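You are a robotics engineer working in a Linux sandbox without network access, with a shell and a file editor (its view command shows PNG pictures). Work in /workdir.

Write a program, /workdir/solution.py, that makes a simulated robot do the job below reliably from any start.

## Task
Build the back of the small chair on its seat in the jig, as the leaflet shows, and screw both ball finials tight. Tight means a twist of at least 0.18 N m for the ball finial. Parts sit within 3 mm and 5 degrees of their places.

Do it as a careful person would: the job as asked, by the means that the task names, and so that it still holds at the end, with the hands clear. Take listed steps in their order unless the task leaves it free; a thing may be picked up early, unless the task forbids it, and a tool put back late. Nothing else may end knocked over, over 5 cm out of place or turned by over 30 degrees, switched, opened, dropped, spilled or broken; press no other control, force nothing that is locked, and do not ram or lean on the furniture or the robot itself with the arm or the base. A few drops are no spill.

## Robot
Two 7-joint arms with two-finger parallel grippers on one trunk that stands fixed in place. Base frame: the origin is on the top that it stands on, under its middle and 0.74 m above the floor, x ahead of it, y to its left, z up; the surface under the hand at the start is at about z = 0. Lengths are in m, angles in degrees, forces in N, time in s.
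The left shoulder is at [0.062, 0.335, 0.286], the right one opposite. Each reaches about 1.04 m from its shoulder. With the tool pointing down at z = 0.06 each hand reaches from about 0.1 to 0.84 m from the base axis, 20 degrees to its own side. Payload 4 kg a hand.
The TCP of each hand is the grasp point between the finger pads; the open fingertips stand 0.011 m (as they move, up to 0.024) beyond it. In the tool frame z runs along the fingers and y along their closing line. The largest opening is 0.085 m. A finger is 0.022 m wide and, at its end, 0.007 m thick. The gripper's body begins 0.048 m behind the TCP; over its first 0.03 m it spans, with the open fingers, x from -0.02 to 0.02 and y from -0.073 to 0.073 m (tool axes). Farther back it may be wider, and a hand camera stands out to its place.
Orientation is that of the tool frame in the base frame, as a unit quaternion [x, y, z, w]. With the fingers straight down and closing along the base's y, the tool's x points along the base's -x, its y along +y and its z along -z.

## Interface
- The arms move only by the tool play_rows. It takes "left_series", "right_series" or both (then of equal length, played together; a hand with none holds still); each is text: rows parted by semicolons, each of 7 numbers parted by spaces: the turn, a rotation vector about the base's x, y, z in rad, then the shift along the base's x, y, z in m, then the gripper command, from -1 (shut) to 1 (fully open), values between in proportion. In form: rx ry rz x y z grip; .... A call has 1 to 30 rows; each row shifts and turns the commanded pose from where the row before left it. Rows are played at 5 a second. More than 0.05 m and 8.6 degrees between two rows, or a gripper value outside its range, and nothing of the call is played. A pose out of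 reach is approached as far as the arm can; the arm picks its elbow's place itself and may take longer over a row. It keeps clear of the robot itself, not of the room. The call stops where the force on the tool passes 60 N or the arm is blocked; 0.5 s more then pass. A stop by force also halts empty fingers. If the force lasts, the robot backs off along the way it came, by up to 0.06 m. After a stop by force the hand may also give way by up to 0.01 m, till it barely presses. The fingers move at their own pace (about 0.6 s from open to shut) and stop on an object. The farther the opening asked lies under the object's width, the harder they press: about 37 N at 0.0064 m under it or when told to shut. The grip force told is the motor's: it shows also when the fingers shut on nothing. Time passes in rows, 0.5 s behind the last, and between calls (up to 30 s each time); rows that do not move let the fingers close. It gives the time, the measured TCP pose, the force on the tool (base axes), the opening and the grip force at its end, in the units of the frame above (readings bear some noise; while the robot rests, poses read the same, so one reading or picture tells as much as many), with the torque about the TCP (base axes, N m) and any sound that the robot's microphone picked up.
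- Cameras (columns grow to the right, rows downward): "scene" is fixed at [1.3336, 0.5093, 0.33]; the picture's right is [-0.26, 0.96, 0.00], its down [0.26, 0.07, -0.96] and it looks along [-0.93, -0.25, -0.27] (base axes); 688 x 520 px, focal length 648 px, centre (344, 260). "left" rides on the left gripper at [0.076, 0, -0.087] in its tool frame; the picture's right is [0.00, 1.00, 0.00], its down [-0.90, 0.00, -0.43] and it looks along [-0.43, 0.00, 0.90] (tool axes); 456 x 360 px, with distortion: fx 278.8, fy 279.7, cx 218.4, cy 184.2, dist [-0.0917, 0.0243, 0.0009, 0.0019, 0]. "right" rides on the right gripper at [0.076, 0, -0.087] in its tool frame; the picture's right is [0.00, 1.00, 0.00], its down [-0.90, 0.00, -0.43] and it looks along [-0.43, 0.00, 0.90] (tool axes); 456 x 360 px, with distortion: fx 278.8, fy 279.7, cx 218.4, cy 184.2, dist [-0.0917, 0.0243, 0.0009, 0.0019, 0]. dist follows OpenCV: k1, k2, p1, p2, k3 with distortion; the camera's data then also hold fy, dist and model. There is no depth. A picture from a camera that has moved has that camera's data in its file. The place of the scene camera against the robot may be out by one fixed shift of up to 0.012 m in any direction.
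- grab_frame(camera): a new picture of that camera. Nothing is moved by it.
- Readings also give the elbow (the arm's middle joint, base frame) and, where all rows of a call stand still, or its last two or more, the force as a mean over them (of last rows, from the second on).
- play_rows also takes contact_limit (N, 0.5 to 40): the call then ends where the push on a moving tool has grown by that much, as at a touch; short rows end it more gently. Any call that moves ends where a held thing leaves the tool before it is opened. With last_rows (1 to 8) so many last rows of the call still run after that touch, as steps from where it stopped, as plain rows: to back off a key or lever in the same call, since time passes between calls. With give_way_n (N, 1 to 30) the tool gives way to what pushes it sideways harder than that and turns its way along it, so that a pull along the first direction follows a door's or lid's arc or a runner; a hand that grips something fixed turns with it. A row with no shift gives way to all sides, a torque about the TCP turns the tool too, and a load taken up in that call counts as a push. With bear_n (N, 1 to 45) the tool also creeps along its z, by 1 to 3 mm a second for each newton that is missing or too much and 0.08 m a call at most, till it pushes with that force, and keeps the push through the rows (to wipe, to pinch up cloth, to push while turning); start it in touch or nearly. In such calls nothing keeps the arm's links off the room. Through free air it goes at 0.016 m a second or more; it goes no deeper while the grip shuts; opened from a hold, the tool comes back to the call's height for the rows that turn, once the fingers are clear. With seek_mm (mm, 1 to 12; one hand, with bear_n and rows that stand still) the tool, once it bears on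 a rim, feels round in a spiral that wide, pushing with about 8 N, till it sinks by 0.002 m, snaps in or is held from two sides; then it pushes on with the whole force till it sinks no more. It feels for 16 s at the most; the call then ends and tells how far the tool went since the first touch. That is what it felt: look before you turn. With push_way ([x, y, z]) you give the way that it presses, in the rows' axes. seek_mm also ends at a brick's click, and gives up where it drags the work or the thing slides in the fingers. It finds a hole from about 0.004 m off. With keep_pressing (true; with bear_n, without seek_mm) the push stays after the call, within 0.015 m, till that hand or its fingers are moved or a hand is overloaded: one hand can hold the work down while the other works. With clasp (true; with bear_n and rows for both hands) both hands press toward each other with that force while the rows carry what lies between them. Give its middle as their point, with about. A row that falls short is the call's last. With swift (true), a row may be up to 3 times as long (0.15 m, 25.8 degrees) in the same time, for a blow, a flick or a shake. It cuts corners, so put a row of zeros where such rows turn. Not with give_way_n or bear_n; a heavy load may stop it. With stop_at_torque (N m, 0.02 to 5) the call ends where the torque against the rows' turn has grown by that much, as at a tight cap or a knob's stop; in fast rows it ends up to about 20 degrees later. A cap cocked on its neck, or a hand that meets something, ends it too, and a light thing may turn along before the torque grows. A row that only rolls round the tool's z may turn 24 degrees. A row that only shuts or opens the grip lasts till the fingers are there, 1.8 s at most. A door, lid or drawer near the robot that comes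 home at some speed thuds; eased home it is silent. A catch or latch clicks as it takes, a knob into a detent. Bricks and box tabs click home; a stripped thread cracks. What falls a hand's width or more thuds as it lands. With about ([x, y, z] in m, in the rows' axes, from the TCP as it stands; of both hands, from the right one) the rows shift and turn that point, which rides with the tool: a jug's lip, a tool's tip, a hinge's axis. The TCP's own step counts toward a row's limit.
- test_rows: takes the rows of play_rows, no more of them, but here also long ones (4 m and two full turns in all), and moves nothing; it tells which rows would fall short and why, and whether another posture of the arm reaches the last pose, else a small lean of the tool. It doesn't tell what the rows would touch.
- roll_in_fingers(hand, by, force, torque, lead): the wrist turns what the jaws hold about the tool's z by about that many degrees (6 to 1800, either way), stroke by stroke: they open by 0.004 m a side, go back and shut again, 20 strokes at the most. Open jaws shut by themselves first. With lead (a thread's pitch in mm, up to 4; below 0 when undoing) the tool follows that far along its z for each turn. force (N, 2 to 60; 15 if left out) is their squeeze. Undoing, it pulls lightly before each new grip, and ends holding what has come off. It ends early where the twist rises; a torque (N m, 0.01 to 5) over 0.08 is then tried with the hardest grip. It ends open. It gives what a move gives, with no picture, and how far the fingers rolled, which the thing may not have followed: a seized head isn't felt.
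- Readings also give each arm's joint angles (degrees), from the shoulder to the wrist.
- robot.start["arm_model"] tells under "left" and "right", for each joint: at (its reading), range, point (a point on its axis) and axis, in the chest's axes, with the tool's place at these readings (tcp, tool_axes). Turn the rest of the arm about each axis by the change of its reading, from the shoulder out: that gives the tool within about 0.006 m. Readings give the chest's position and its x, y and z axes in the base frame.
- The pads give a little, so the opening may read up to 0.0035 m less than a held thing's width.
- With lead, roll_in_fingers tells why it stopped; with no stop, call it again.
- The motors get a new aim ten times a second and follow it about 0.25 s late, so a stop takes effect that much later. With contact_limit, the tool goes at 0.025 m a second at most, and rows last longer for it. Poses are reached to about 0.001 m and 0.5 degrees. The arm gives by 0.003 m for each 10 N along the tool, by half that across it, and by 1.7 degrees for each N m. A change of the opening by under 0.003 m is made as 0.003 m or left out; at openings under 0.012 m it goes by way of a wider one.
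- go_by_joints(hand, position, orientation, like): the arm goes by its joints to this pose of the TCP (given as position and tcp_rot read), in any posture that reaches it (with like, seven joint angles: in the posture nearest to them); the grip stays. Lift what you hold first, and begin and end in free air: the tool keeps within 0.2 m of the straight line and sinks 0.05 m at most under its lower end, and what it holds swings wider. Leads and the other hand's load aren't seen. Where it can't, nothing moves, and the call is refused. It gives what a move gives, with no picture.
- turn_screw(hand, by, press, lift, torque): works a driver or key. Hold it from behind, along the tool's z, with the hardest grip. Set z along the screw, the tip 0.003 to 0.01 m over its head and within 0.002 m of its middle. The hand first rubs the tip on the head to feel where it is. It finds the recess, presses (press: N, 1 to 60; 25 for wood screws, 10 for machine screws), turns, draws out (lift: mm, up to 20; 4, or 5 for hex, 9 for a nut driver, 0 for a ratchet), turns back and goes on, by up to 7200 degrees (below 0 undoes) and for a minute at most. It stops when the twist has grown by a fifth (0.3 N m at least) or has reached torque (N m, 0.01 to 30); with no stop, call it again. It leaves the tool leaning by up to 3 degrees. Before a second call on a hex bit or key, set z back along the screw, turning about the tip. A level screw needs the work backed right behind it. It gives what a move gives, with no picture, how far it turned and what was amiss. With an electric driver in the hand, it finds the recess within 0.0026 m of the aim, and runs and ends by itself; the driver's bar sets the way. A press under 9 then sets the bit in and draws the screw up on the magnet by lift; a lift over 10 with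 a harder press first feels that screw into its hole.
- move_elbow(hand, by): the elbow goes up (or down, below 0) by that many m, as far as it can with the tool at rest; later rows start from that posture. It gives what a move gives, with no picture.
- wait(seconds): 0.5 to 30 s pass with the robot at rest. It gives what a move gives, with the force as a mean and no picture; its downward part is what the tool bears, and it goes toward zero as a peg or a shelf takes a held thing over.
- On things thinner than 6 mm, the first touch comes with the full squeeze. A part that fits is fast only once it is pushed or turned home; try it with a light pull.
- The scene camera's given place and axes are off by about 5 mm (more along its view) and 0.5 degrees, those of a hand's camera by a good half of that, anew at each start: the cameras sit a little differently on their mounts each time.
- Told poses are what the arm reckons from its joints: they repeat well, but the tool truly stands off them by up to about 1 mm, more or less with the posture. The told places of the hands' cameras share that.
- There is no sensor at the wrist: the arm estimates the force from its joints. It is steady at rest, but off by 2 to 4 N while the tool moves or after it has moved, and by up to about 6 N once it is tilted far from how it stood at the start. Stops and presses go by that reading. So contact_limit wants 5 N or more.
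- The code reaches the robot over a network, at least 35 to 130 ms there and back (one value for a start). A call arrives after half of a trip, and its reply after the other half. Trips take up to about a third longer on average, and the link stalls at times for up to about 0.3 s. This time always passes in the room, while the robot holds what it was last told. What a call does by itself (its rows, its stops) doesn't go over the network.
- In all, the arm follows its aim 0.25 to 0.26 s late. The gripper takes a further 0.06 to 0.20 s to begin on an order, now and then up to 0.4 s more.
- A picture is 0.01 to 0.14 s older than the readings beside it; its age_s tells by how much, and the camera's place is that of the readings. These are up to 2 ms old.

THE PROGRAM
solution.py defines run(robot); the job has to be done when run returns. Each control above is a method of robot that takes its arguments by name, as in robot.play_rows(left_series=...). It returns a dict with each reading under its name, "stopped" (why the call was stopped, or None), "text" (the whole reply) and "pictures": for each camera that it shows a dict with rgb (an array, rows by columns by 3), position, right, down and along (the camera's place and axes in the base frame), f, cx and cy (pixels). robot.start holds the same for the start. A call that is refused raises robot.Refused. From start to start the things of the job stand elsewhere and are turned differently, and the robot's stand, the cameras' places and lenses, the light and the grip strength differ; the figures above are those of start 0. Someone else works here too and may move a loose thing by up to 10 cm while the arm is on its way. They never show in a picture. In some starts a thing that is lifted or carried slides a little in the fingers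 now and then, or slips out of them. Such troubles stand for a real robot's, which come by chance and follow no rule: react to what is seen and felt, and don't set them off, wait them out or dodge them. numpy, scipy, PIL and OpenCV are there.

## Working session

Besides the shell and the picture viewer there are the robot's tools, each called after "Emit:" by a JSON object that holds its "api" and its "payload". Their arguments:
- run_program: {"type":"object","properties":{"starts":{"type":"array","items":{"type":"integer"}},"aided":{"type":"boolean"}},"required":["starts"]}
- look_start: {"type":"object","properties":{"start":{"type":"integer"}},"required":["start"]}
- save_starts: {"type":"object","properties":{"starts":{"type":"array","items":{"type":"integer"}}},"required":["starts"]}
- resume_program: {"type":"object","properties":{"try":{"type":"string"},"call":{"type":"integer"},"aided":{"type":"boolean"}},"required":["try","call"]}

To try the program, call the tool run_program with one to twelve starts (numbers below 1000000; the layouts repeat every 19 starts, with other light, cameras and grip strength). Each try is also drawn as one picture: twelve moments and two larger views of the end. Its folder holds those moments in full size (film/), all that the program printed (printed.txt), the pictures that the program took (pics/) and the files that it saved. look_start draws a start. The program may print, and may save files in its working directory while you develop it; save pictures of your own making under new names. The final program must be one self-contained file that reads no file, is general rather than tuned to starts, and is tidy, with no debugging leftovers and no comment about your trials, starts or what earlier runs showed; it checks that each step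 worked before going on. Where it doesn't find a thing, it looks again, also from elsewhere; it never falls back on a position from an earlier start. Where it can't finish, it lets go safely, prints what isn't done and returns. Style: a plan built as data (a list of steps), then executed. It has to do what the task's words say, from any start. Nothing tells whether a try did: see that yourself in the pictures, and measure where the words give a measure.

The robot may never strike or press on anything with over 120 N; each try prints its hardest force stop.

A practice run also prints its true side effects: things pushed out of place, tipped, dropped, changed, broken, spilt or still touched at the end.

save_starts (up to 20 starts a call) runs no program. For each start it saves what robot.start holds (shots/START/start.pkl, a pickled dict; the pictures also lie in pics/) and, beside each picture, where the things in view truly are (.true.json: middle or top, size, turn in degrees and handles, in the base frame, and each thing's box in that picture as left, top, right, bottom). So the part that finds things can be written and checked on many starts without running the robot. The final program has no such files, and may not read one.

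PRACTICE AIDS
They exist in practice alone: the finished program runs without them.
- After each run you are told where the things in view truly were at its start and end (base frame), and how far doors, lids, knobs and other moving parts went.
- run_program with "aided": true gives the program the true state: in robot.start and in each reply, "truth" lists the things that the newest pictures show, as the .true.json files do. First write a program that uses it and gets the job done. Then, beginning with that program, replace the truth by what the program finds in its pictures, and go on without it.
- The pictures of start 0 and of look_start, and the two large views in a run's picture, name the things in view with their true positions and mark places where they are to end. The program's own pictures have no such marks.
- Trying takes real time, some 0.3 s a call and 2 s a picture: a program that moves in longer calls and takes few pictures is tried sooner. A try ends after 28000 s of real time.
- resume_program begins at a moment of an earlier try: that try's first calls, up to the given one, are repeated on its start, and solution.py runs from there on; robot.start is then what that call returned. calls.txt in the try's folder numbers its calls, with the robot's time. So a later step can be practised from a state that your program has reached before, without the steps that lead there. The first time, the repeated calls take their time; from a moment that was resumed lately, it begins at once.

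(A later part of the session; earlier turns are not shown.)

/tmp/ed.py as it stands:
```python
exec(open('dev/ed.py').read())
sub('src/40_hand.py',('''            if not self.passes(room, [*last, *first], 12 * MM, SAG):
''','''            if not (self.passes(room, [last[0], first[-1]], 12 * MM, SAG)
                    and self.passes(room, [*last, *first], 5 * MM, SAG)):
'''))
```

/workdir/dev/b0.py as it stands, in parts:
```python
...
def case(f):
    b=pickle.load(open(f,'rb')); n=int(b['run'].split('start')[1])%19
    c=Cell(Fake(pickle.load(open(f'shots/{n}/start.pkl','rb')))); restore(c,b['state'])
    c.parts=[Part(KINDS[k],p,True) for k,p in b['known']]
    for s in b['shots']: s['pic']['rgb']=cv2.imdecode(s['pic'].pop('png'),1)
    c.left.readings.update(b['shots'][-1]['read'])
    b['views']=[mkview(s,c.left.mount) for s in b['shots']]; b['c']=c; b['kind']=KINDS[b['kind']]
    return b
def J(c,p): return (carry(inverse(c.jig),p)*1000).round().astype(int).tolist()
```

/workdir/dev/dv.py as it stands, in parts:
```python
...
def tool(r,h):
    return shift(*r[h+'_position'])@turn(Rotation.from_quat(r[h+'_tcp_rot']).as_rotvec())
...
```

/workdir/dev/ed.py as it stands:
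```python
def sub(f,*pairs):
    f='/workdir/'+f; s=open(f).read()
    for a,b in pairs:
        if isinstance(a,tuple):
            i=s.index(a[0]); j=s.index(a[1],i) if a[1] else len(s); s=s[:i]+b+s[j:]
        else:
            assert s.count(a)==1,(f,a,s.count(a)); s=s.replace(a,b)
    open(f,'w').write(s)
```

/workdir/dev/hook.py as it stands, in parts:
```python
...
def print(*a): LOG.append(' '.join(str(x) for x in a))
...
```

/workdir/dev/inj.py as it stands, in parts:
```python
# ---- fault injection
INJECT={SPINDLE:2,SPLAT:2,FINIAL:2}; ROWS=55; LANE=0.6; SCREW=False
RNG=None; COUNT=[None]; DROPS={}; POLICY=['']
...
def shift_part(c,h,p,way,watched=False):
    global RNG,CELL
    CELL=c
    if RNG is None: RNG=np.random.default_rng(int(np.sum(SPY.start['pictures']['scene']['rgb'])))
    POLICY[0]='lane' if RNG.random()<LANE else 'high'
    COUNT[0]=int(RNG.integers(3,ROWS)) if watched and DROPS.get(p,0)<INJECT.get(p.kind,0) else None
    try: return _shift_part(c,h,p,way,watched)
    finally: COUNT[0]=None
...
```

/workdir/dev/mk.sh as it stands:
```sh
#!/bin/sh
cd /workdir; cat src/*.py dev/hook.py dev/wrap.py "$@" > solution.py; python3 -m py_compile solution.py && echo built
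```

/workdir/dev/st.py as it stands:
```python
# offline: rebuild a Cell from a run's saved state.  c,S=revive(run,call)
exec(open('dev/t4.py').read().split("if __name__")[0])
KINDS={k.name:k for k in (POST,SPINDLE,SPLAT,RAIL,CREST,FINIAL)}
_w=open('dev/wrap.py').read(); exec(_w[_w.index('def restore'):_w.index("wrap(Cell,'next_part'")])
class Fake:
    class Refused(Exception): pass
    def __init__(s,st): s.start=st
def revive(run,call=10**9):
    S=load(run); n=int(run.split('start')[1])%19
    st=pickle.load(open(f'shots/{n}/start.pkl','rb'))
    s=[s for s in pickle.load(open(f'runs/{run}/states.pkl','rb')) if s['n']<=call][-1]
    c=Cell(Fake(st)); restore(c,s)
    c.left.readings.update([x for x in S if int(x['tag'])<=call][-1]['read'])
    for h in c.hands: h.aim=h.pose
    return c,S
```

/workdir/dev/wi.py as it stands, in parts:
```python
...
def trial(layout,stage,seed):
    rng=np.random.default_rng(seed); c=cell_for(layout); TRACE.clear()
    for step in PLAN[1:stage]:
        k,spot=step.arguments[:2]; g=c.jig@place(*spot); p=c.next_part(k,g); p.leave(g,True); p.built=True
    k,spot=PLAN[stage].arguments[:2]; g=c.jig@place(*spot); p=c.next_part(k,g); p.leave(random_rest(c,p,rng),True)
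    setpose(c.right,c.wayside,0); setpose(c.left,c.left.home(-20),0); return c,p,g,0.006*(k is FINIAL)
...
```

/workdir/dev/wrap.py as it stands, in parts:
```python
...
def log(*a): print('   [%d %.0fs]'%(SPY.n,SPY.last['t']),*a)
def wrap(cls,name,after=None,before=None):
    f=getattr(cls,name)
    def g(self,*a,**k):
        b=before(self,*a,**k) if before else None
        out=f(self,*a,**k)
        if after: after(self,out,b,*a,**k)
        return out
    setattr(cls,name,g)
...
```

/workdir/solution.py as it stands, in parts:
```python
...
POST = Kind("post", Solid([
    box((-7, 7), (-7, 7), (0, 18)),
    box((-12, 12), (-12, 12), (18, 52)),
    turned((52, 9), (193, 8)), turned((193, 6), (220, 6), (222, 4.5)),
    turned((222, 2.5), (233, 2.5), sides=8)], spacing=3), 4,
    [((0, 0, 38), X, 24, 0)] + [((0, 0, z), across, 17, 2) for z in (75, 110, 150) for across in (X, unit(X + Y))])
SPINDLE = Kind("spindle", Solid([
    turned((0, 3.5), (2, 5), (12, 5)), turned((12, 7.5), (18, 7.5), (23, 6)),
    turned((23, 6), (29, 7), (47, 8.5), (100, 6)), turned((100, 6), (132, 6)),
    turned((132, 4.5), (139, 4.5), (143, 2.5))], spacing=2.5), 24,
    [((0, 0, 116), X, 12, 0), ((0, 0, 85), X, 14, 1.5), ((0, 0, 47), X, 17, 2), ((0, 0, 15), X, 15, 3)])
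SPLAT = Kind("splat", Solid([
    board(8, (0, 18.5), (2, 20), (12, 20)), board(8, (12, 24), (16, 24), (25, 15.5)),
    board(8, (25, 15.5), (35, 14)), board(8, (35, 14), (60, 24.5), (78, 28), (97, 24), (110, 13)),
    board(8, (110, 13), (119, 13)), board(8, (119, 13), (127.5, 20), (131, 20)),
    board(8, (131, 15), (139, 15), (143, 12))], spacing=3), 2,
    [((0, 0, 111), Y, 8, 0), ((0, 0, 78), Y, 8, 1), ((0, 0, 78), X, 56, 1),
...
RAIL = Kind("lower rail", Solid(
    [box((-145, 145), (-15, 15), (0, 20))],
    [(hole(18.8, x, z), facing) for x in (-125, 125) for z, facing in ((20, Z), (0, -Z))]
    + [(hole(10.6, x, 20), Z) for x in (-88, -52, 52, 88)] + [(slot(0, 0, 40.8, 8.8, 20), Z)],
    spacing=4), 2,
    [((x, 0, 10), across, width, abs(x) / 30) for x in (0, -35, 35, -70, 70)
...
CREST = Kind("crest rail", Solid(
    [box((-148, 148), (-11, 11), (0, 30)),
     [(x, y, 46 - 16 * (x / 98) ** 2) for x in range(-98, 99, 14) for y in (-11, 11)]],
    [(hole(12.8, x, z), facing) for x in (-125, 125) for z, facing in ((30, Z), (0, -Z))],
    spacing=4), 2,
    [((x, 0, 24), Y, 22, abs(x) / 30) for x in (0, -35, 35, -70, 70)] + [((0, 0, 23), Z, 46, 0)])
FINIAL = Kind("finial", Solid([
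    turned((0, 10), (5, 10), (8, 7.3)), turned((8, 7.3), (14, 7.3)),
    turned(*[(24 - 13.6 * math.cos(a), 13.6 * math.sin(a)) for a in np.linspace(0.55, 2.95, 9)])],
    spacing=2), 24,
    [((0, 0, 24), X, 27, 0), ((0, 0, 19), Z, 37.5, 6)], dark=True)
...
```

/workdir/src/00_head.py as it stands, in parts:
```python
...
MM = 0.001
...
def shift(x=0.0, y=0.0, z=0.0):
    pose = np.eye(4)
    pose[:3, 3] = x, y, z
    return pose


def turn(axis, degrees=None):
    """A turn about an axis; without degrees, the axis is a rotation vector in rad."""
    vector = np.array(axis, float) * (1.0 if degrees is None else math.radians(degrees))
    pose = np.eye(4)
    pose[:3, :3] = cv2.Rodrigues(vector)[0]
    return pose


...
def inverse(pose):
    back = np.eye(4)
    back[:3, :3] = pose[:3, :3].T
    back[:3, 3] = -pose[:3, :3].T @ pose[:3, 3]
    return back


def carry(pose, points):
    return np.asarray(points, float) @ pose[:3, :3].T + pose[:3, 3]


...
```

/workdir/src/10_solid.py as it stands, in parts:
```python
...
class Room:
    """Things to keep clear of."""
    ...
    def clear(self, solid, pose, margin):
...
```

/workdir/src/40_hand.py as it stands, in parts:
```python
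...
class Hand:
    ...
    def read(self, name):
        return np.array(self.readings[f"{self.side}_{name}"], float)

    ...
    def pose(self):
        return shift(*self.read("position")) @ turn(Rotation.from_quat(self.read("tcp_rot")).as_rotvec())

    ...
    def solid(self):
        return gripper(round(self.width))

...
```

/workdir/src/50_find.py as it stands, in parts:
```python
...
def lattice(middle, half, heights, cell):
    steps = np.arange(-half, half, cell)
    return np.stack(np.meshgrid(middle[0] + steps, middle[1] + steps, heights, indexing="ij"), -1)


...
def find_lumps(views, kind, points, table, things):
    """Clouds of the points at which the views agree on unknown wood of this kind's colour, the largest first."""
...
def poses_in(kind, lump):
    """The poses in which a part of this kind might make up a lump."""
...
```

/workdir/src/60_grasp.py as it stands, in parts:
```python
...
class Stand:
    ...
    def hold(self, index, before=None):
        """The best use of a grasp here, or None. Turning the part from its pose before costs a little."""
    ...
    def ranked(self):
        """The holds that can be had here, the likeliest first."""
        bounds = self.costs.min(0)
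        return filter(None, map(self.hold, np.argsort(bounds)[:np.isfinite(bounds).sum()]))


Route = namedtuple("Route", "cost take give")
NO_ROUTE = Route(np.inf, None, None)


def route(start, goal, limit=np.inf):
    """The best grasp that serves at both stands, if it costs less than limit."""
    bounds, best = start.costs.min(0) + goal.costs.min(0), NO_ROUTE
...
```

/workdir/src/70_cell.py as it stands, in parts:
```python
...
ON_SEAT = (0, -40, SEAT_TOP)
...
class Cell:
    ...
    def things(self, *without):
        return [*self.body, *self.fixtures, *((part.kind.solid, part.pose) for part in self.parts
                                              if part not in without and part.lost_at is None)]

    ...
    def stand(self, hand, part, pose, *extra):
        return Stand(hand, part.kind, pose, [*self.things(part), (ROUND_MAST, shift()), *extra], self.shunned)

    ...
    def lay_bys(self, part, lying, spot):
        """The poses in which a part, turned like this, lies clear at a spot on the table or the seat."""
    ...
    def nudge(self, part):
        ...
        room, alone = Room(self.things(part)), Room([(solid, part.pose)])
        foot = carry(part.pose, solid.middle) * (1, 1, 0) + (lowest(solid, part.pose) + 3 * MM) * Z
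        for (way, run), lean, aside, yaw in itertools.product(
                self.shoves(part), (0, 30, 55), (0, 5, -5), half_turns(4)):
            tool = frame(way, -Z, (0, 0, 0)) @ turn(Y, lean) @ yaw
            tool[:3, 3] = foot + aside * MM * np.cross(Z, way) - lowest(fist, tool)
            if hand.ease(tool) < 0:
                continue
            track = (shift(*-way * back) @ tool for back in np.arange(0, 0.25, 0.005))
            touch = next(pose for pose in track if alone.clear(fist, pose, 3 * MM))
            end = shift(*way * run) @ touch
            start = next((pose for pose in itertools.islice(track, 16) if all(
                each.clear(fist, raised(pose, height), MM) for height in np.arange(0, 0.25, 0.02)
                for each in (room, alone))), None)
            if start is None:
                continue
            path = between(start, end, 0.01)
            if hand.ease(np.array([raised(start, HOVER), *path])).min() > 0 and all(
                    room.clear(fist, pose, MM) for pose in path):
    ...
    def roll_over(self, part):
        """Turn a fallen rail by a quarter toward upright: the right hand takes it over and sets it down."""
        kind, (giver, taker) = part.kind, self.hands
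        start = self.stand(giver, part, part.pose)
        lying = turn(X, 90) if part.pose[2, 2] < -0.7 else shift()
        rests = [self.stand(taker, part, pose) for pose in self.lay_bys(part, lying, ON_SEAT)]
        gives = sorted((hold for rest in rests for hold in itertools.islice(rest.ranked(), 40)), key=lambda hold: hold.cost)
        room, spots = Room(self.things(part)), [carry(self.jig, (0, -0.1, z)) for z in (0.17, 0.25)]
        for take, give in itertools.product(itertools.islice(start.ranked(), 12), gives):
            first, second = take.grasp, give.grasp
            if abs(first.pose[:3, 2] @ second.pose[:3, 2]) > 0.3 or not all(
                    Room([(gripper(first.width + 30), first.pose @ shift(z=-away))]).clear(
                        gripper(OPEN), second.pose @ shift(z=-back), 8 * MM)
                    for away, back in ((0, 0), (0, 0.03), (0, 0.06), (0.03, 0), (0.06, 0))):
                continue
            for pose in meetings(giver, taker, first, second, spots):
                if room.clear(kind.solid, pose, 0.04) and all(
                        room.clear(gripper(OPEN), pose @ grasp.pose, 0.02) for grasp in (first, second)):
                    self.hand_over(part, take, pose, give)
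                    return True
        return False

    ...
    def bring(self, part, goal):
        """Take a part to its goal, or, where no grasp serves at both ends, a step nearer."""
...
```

View /workdir/runs/034_start101/film.png

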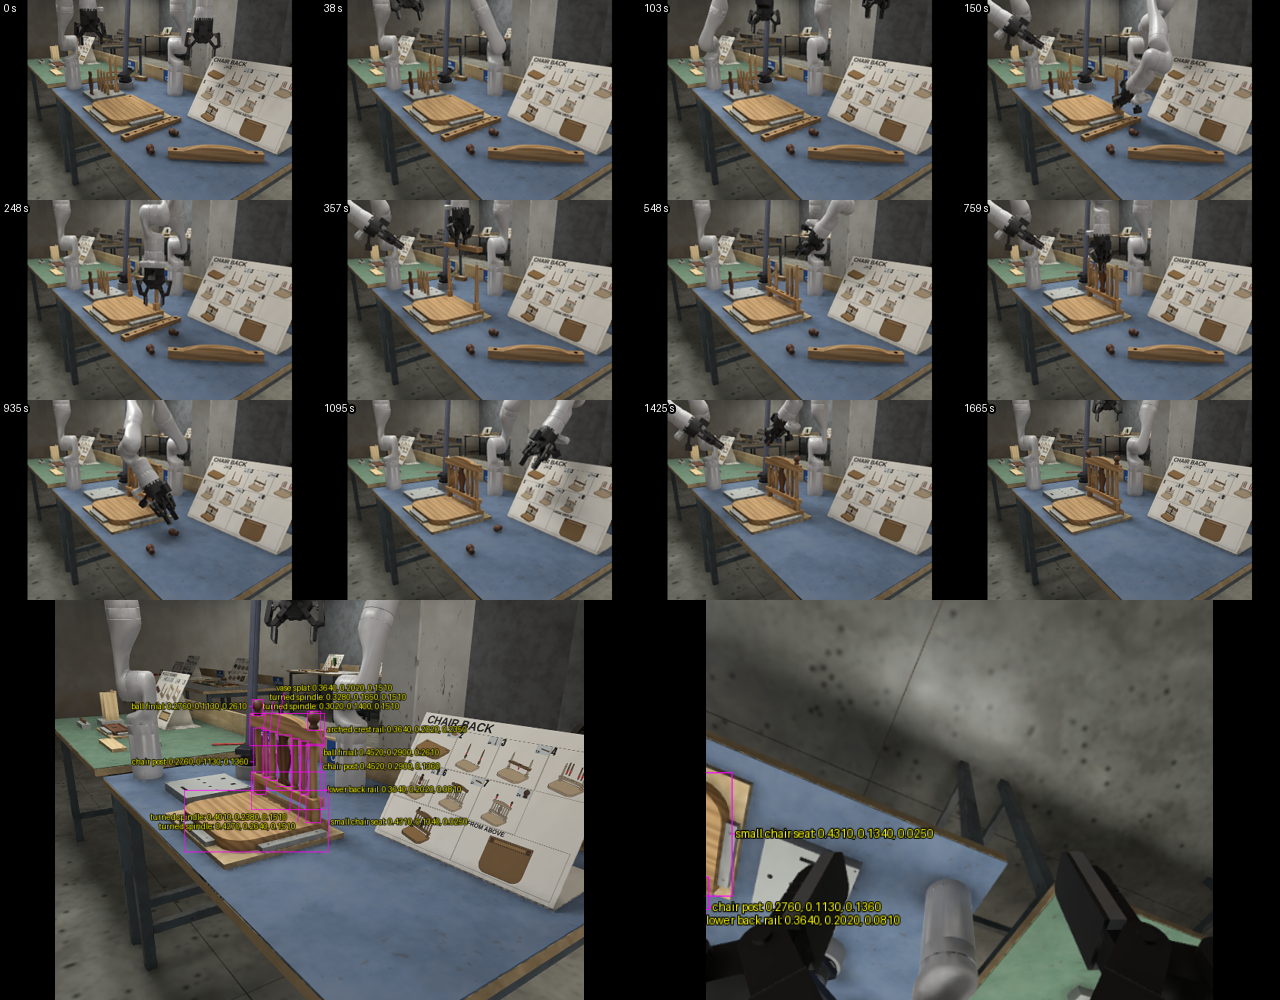

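```bash
cd /workdir; export OMP_NUM_THREADS=1; cat dev/b0.py; grep '029_start14' /tmp/b1_all.txt; cat > /tmp/a.py <<'E'
exec(open('dev/b0.py').read())
b=case('bench/029_start14_0144.pkl'); c=b['c']; kind=b['kind']
A=sum(np.eye(3)-np.outer(v.pose[:3,2],v.pose[:3,2]) for v in b['views']); spot=np.linalg.solve(A,sum((np.eye(3)-np.outer(v.pose[:3,2],v.pose[:3,2]))@v.pose[:3,3] for v in b['views']))
pts=lattice(spot,0.3,np.arange(0.004,0.15,0.004),4*MM)
L=find_lumps(b['views'],kind,pts,c.table,c.things())
for l in L: print(len(l),J(c,l.min(0)),J(c,l.max(0)),J(c,l.mean(0)),len(poses_in(kind,l)))
for p in c.parts: print(p.kind.name,J(c,carry(p.pose,p.kind.solid.middle)),p.lost_at is not None)
print([(t['name'],J(c,np.array(t['centre'])),t.get('yaw')) for t in b['loose']])
ims=[v.rgb for v in b['views']]
cv2.imwrite('/tmp/m.png',np.vstack([np.hstack(ims[:2]),np.hstack(ims[2:])])[...,::-1])
E
python3 /tmp/a.py
```

```text
exec(open('dev/st.py').read())
def case(f):
    b=pickle.load(open(f,'rb')); n=int(b['run'].split('start')[1])%19
    c=Cell(Fake(pickle.load(open(f'shots/{n}/start.pkl','rb')))); restore(c,b['state'])
    c.parts=[Part(KINDS[k],p,True) for k,p in b['known']]
    for s in b['shots']: s['pic']['rgb']=cv2.imdecode(s['pic'].pop('png'),1)
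    c.left.readings.update(b['shots'][-1]['read'])
    b['views']=[mkview(s,c.left.mount) for s in b['shots']]; b['c']=c; b['kind']=KINDS[b['kind']]
    return b
def J(c,p): return (carry(inverse(c.jig),p)*1000).round().astype(int).tolist()
BAD 029_start14_0144 lower rail 4 [([240, 58, 10], 0)] [] 7s
375 [207, -64, 4] [266, -78, 68] [233, -75, 23] 0
43 [263, -70, 4] [320, -98, 88] [292, -85, 42] 0
post [-125, 95, 136] False
post [125, 95, 136] False
spindle [-381, 25, 84] False
spindle [-337, 25, 84] False
spindle [-293, 25, 84] False
spindle [-249, 25, 84] False
splat [-315, -45, 84] False
finial [467, 89, 11] False
finial [489, 31, 12] False
[('lower back rail', [240, 58, 10], 135.0)]
```

View /tmp/m.png

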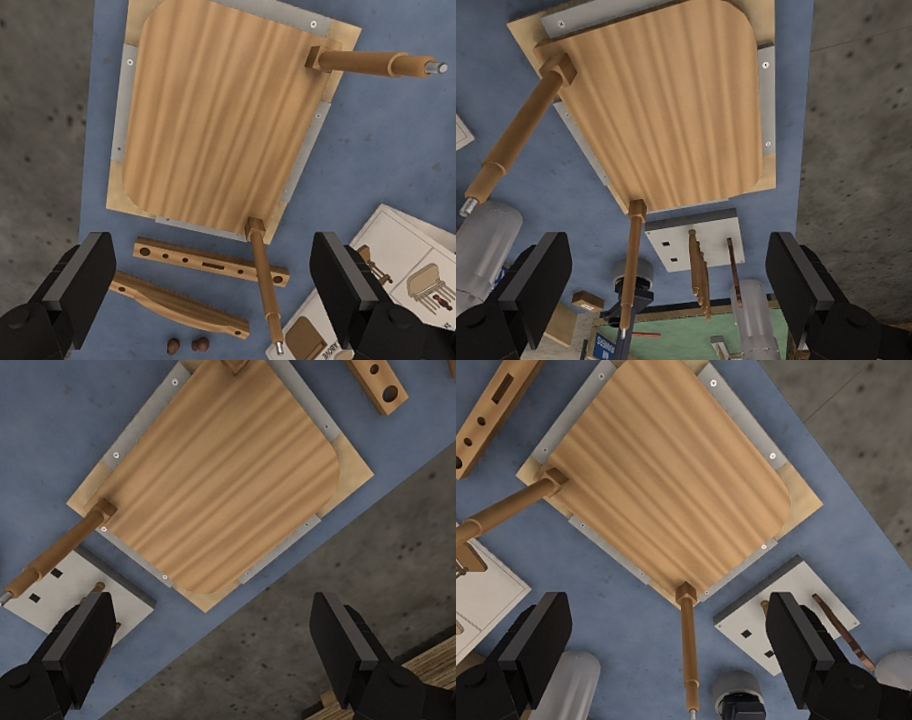

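```bash
cd /workdir; export OMP_NUM_THREADS=1; cat > /tmp/e.py <<'E'
exec(open('dev/ed.py').read())
sub('src/70_cell.py',
("""            track = (shift(*-way * back) @ tool for back in np.arange(0, 0.25, 0.005))
            touch = next(pose for pose in track if alone.clear(fist, pose, 3 * MM))
""","""            track = (shift(*-way * back) @ tool for back in itertools.count(0, 0.005))
            touch = next(pose for pose in track if alone.clear(fist, pose, 3 * MM))
"""))
E
python3 /tmp/e.py; cat dev/t3.py | head -40; cat > /tmp/a.py <<'E'
import sys; sys.argv=['x']
exec(open('dev/wi.py').read().split("if __name__")[0])
c,p,g,th=trial(20%19,3,20)
for name in ('roll_over','nudge','detour','hand_over'):
    def w(name):
        f=getattr(Cell,name)
        def g(*a):
            t=time.time(); o=f(*a); print(name,o if name!='detour' else o.cost,'%.0fs'%(time.time()-t)); return o
        setattr(Cell,name,g)
    w(name)
for i in range(3):
    P=inverse(c.jig)@p.pose; print((carry(P,p.kind.solid.middle)*1000).round(),P[:3,0].round(2),P[:3,2].round(2))
    p.sure=True; print(c.bring(p,g))
E
python3 /tmp/a.py
```

```text
exec(open('dev/all.py').read())
import json,sys
class Fake:
    class Refused(Exception): pass
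    def __init__(s,st): s.start=st
def cell_for(i):
    st=pickle.load(open(f'shots/{i}/start.pkl','rb'))
    TR={}
    for f in glob.glob(f'shots/{i}/**/*.true.json',recursive=True):
        j=json.load(open(f)); j=j if isinstance(j,list) else j.get('things',j)
        for t in j: TR[(t['name'],tuple(t['centre']))]=t
    TR=list(TR.values()); c=Cell(Fake(st)); 
    p=min((np.array(t['centre']) for t in tru(TR,'post')),key=lambda c:c[0])
    c.jig=seat_true([dict(name='seat',centre=p+carry(turn(Z,45),(0.35,-0.09,0)))]); c.rack=c.jig@place(-315,25,0)
    lf=tru(TR,'leaflet')[0]; c.fixtures=[(JIG,c.jig),(RACK,c.rack),(LEAFLET,shift(*lf['centre'][:2])@turn(Z,lf['yaw']))]
    c.parts=[Part(k,c.rack@p,True) for k,p in RACK_HOLES]+[Part(kind_of(t['name']),true_pose(t)) for t in TR if kind_of(t['name']) in (RAIL,CREST,FINIAL)]
    c.table=Solid([carry(c.jig,np.array(box((-0.7,0.7),(-0.2,0.5),(-0.05,0.3))))/MM],spacing=1000); c.unknown=[]; room=Room(c.things())
    back=carry(c.jig,(0,.095,.17))
    for aside in sorted(range(-60, 61, 10), key=abs):
        sight = unit(c.jig[:3, :3] @ heading(90 + aside) - 0.36 * Z)
        c.lookout = frame(np.cross(Z, sight), sight, back - 0.4 * sight) @ turn(X, -8) @ inverse(CAMERA)
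        if c.right.ease(c.lookout) > 18 and c.right.passes(room, [c.lookout], 0.03): break
    else: aside=None
    c.aside=aside
    return c
def desc(h):
    T=h.pose@h.grasp.pose; return 't%.0f c%.1f'%(np.degrees(np.arccos(-T[2,2].clip(-1,1))),h.cost)
if __name__=='__main__':
  for i in eval(sys.argv[1]):
    c=cell_for(i); out=[]; t0=time.time()
    for step in PLAN[1:-1]:
        kind,spot=step.arguments[:2]; goal=c.jig@place(*spot)
        try: part=c.next_part(kind,goal)
        except ValueError: out.append('missing'); continue
        th=c.things(part)
        start=c.stand(c.left,part,part.pose,*[(gripper(85),c.lookout)]*part.sure); end=c.stand(c.left,part,raised(goal,0.006*(kind is FINIAL)),(gripper(85),c.lookout))
        if i==0: print(kind.name,start.lead,end.lead,len(kind.beds))
        w=route(start,end)
        if w.take: 
            if w.cost>0.01: out.append('%s(%s>%s)'%(kind.name[:4],desc(w.take),desc(w.give)))
[ -12. -109.   47.] [-0.99 -0.14  0.  ] [-0.  0. -1.]
hand_over None 0s
roll_over True 1s
False
[  0. -40.  52.] [-1.  0.  0.] [ 0. -1.  0.]
roll_over False 1s
detour inf 1s
detour inf 0s
nudge None 0s
False
[ 26. -25.  52.] [-1.  0.  0.] [ 0. -1.  0.]
roll_over False 1s
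detour inf 1s
detour inf 0s
nudge None 0s
False
```

```bash
cd /workdir; export OMP_NUM_THREADS=1; cat > /tmp/a.py <<'E'
import sys; sys.argv=['x']
exec(open('dev/wi.py').read().split("if __name__")[0])
c,p,g,th=trial(20%19,3,20)
c.bring(p,g); self=c; part=p
kind, (giver, taker) = part.kind, self.hands
start = self.stand(giver, part, part.pose)
rests = [self.stand(taker, part, pose) for pose in self.lay_bys(part, shift(), ON_SEAT)]
print(len(rests))
gives = sorted((hold for rest in rests for hold in itertools.islice(rest.ranked(), 40)), key=lambda hold: hold.cost)
print(len(gives))
for h in itertools.islice(start.ranked(), 12): print('take',(h.grasp.pose[:3,3]*1000).round(),h.grasp.pose[:3,2].round(2),h.cost)
from collections import Counter
print(Counter((round(h.grasp.pose[0,3]*100),tuple(h.grasp.pose[:3,2].round(1))) for h in gives))
E
python3 /tmp/a.py
```

```text
6
240
take [ -0. -12.  10.] [0. 1. 0.] 7.295941628626679e-12
take [ -0. -12.  10.] [0. 1. 0.] 7.295941628626679e-12
take [ 0. 12. 10.] [-0. -1.  0.] 7.295941628626679e-12
take [ 0. 12. 10.] [-0. -1.  0.] 7.295941628626679e-12
take [ 0. 17. 10.] [-0. -1.  0.] 0.20000000000729568
take [ 0. 17. 10.] [-0. -1.  0.] 0.20000000000729568
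take [ -0. -17.  10.] [0. 1. 0.] 0.20000000000729568
take [ -0. -17.  10.] [0. 1. 0.] 0.20000000000729568
take [  4. -16.  10.] [0. 1. 0.] 0.25000000000729594
take [ -4. -16.  10.] [0. 1. 0.] 0.25000000000729594
take [  4. -16.  10.] [0. 1. 0.] 0.25000000000729594
take [ -4. -16.  10.] [0. 1. 0.] 0.25000000000729594
Counter({(0, (np.float64(0.0), np.float64(0.0), np.float64(-1.0))): 60, (-4, (np.float64(0.0), np.float64(0.0), np.float64(-1.0))): 34, (4, (np.float64(0.0), np.float64(0.0), np.float64(-1.0))): 34, (-1, (np.float64(0.3), np.float64(0.0), np.float64(-1.0))): 18, (1, (np.float64(-0.3), np.float64(0.0), np.float64(-1.0))): 18, (-1, (np.float64(0.0), np.float64(0.0), np.float64(-1.0))): 16, (1, (np.float64(0.0), np.float64(0.0), np.float64(-1.0))): 16, (3, (np.float64(0.0), np.float64(0.0), np.float64(-1.0))): 12, (-3, (np.float64(0.0), np.float64(0.0), np.float64(-1.0))): 12, (0, (np.float64(-0.3), np.float64(0.0), np.float64(-1.0))): 10, (0, (np.float64(0.3), np.float64(0.0), np.float64(-1.0))): 10})
```

```bash
cd /workdir; export OMP_NUM_THREADS=1; cat > /tmp/e.py <<'E'
exec(open('dev/ed.py').read())
sub('src/60_grasp.py',
("""        return filter(None, map(self.hold, np.argsort(bounds)[:np.isfinite(bounds).sum()]))
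""","""        return filter(None, map(self.hold, np.argsort(bounds)[:np.isfinite(bounds).sum()]))

    def varied(self):
        \"\"\"The likeliest hold for each place along a rail and each turn of the tool.\"\"\"
        holds = {}
        for hold in itertools.islice(self.ranked(), 250):
            holds.setdefault((round(hold.grasp.pose[0, 3] / 0.035), *hold.grasp.pose[:3, 1:3].round().flat), hold)
        return [*holds.values()]
"""))
sub('src/70_cell.py',
(("""        start = self.stand(giver, part, part.pose)
        lying = turn(X, 90)""","""            first, second = take.grasp"""),
"""        lying = turn(X, 90) if part.pose[2, 2] < -0.7 else shift()
        takes = self.stand(giver, part, part.pose).varied()
        gives = [hold for pose in self.lay_bys(part, lying, ON_SEAT) for hold in self.stand(taker, part, pose).varied()]
        room, spots = Room(self.things(part)), [carry(self.jig, (0, -0.1, z)) for z in (0.17, 0.25)]
        for take, give in sorted(itertools.product(takes, gives), key=lambda pair: pair[0].cost + pair[1].cost):
"""))
E
python3 /tmp/e.py; cat dev/ed.py; grep -n -A22 'def roll_over' src/70_cell.py
```

```text
def sub(f,*pairs):
    f='/workdir/'+f; s=open(f).read()
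    for a,b in pairs:
        if isinstance(a,tuple):
            i=s.index(a[0]); j=s.index(a[1],i) if a[1] else len(s); s=s[:i]+b+s[j:]
        else:
            assert s.count(a)==1,(f,a,s.count(a)); s=s.replace(a,b)
    open(f,'w').write(s)
468:    def roll_over(self, part):
469-        """Turn a fallen rail by a quarter toward upright: the right hand takes it over and sets it down."""
470-        kind, (giver, taker) = part.kind, self.hands
471-        lying = turn(X, 90) if part.pose[2, 2] < -0.7 else shift()
472-        takes = self.stand(giver, part, part.pose).varied()
473-        gives = [hold for pose in self.lay_bys(part, lying, ON_SEAT) for hold in self.stand(taker, part, pose).varied()]
474-        room, spots = Room(self.things(part)), [carry(self.jig, (0, -0.1, z)) for z in (0.17, 0.25)]
475-        for take, give in sorted(itertools.product(takes, gives), key=lambda pair: pair[0].cost + pair[1].cost):
476-            first, second = take.grasp, give.grasp
477-            if abs(first.pose[:3, 2] @ second.pose[:3, 2]) > 0.3 or not all(
478-                    Room([(gripper(first.width + 30), first.pose @ shift(z=-away))]).clear(
479-                        gripper(OPEN), second.pose @ shift(z=-back), 8 * MM)
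480-                    for away, back in ((0, 0), (0, 0.03), (0, 0.06), (0.03, 0), (0.06, 0))):
481-                continue
482-            for pose in meetings(giver, taker, first, second, spots):
483-                if room.clear(kind.solid, pose, 0.04) and all(
484-                        room.clear(gripper(OPEN), pose @ grasp.pose, 0.02) for grasp in (first, second)):
485-                    self.hand_over(part, take, pose, give)
486-                    return True
487-        return False
488-
489-    def hand_over(self, part, take, meeting, give):
490-        giver, taker = self.hands
```

```bash
cd /workdir; export OMP_NUM_THREADS=1; (timeout 560 python3 dev/wi.py "[3,9]" "(0,120)" > /tmp/wi_a.txt 2>&1 &) ; timeout 560 python3 dev/wi.py "[4,5,6,7,8,10,11,1,2]" "(0,200)" > /tmp/wi_b.txt 2>&1; cat /tmp/wi_a.txt /tmp/wi_b.txt
```

```text
29 9 crest rail late [31. 90. 48.] az95 up90 {'me to sit in its place': 1} t0 c2.6:46 >t0 c1.2 t0 c0.0:22 >t0 c0.0 64s
46 3 lower rail FAIL [ 437. -128.   10.] az-133 up180 {'o grasp the lower rail': 4} 19s
33 11 finial FAIL [-29. 114.  50.] az-123 up83 {'ay to grasp the finial': 4} 120s
44 2 post FAIL [471. -89.  11.] az-141 up92 {' way to grasp the post': 4} 12s
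103 8 splat FAIL [-33.  71.  41.] az176 up90 {'way to grasp the splat': 4} 65s
```

```bash
cd /workdir; ls runs | sed 's/_.*//' | uniq -c | tr '\n' ' '; for r in 025 026 027 028 029 030 034; do echo == $r; cat runs/${r}_*/log.txt runs/${r}_*/printed.txt 2>/dev/null | grep -a -o 'the [a-z ]* slipped' | sort | uniq -c; done; cat dev/lg.py
```

```text
      1 002       1 003       1 004       1 005       1 006       1 007       1 008       1 009       1 010       1 011       1 012       1 013       8 014      12 015       1 016       1 017       1 018       7 019       1 020       1 021       1 022       4 023       1 024       2 025       1 026       4 027       4 028       6 029       2 030      10 031       1 032       1 033       3 034 == 025
      2 the post slipped
== 026
== 027
      2 the finial slipped
      1 the lower rail slipped
      2 the spindle slipped
== 028
      4 the lower rail slipped
      1 the post slipped
      4 the spindle slipped
      2 the splat slipped
== 029
      2 the finial slipped
      2 the spindle slipped
      2 the splat slipped
== 030
== 034
      1 the finial slipped
      1 the spindle slipped
# compact log: runs of 'lower' lines folded
import sys,re
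for run in sys.argv[1].split(','):
    out=[];acc=[]
    for l in open(f'/workdir/runs/{run}/log.txt').read().split('\n'):
        m=re.match(r'\s+\[(\d+) \d+s\] lower \((.*?)\) h (\S+) of (\d+)',l)
        if m:
            if not acc: acc=['   [%s] lower/%s:'%(m[1],m[4])]
            acc.append(m[3]); continue
        if acc: out.append(' '.join(acc)); acc=[]
        if 'go_by_joints None' in l or 'roll_in_fingers' in l: continue
        out.append(re.sub(r' +',' ',l)[:170])
    a,b=(int(x) for x in (sys.argv[2:4] or (0,9999)))
    print(run); print('\n'.join(out[a:b]))
```

```bash
cd /workdir; cp solution.py /tmp/clean_034.py; python3 - <<'E'
s=open('dev/inj.py').read()
s=s.replace("INJECT={SPINDLE:2,SPLAT:2,FINIAL:2}; ROWS=55; LANE=0.6","INJECT={POST:1,RAIL:2,CREST:2,SPINDLE:0,SPLAT:2,FINIAL:1}; ROWS={POST:28,RAIL:65,SPINDLE:42,SPLAT:36,CREST:60,FINIAL:55}; LANE=1")
s=s.replace("RNG.integers(3,ROWS)","RNG.integers(3,ROWS[p.kind])")
s+='''
wrap(Cell,'nudge',lambda c,o,b,p:log('nudged',p.kind.name,b,'->',J(c,carry(p.pose,p.kind.solid.middle))),lambda c,p:J(c,carry(p.pose,p.kind.solid.middle)))
wrap(Cell,'hand_over',lambda c,o,b,p,*a:log('handed over',p.kind.name),lambda c,p,*a:log('hand over',p.kind.name))
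'''
open('dev/inj.py','w').write(s)
E
dev/mk.sh dev/inj.py
```

```text
built
```

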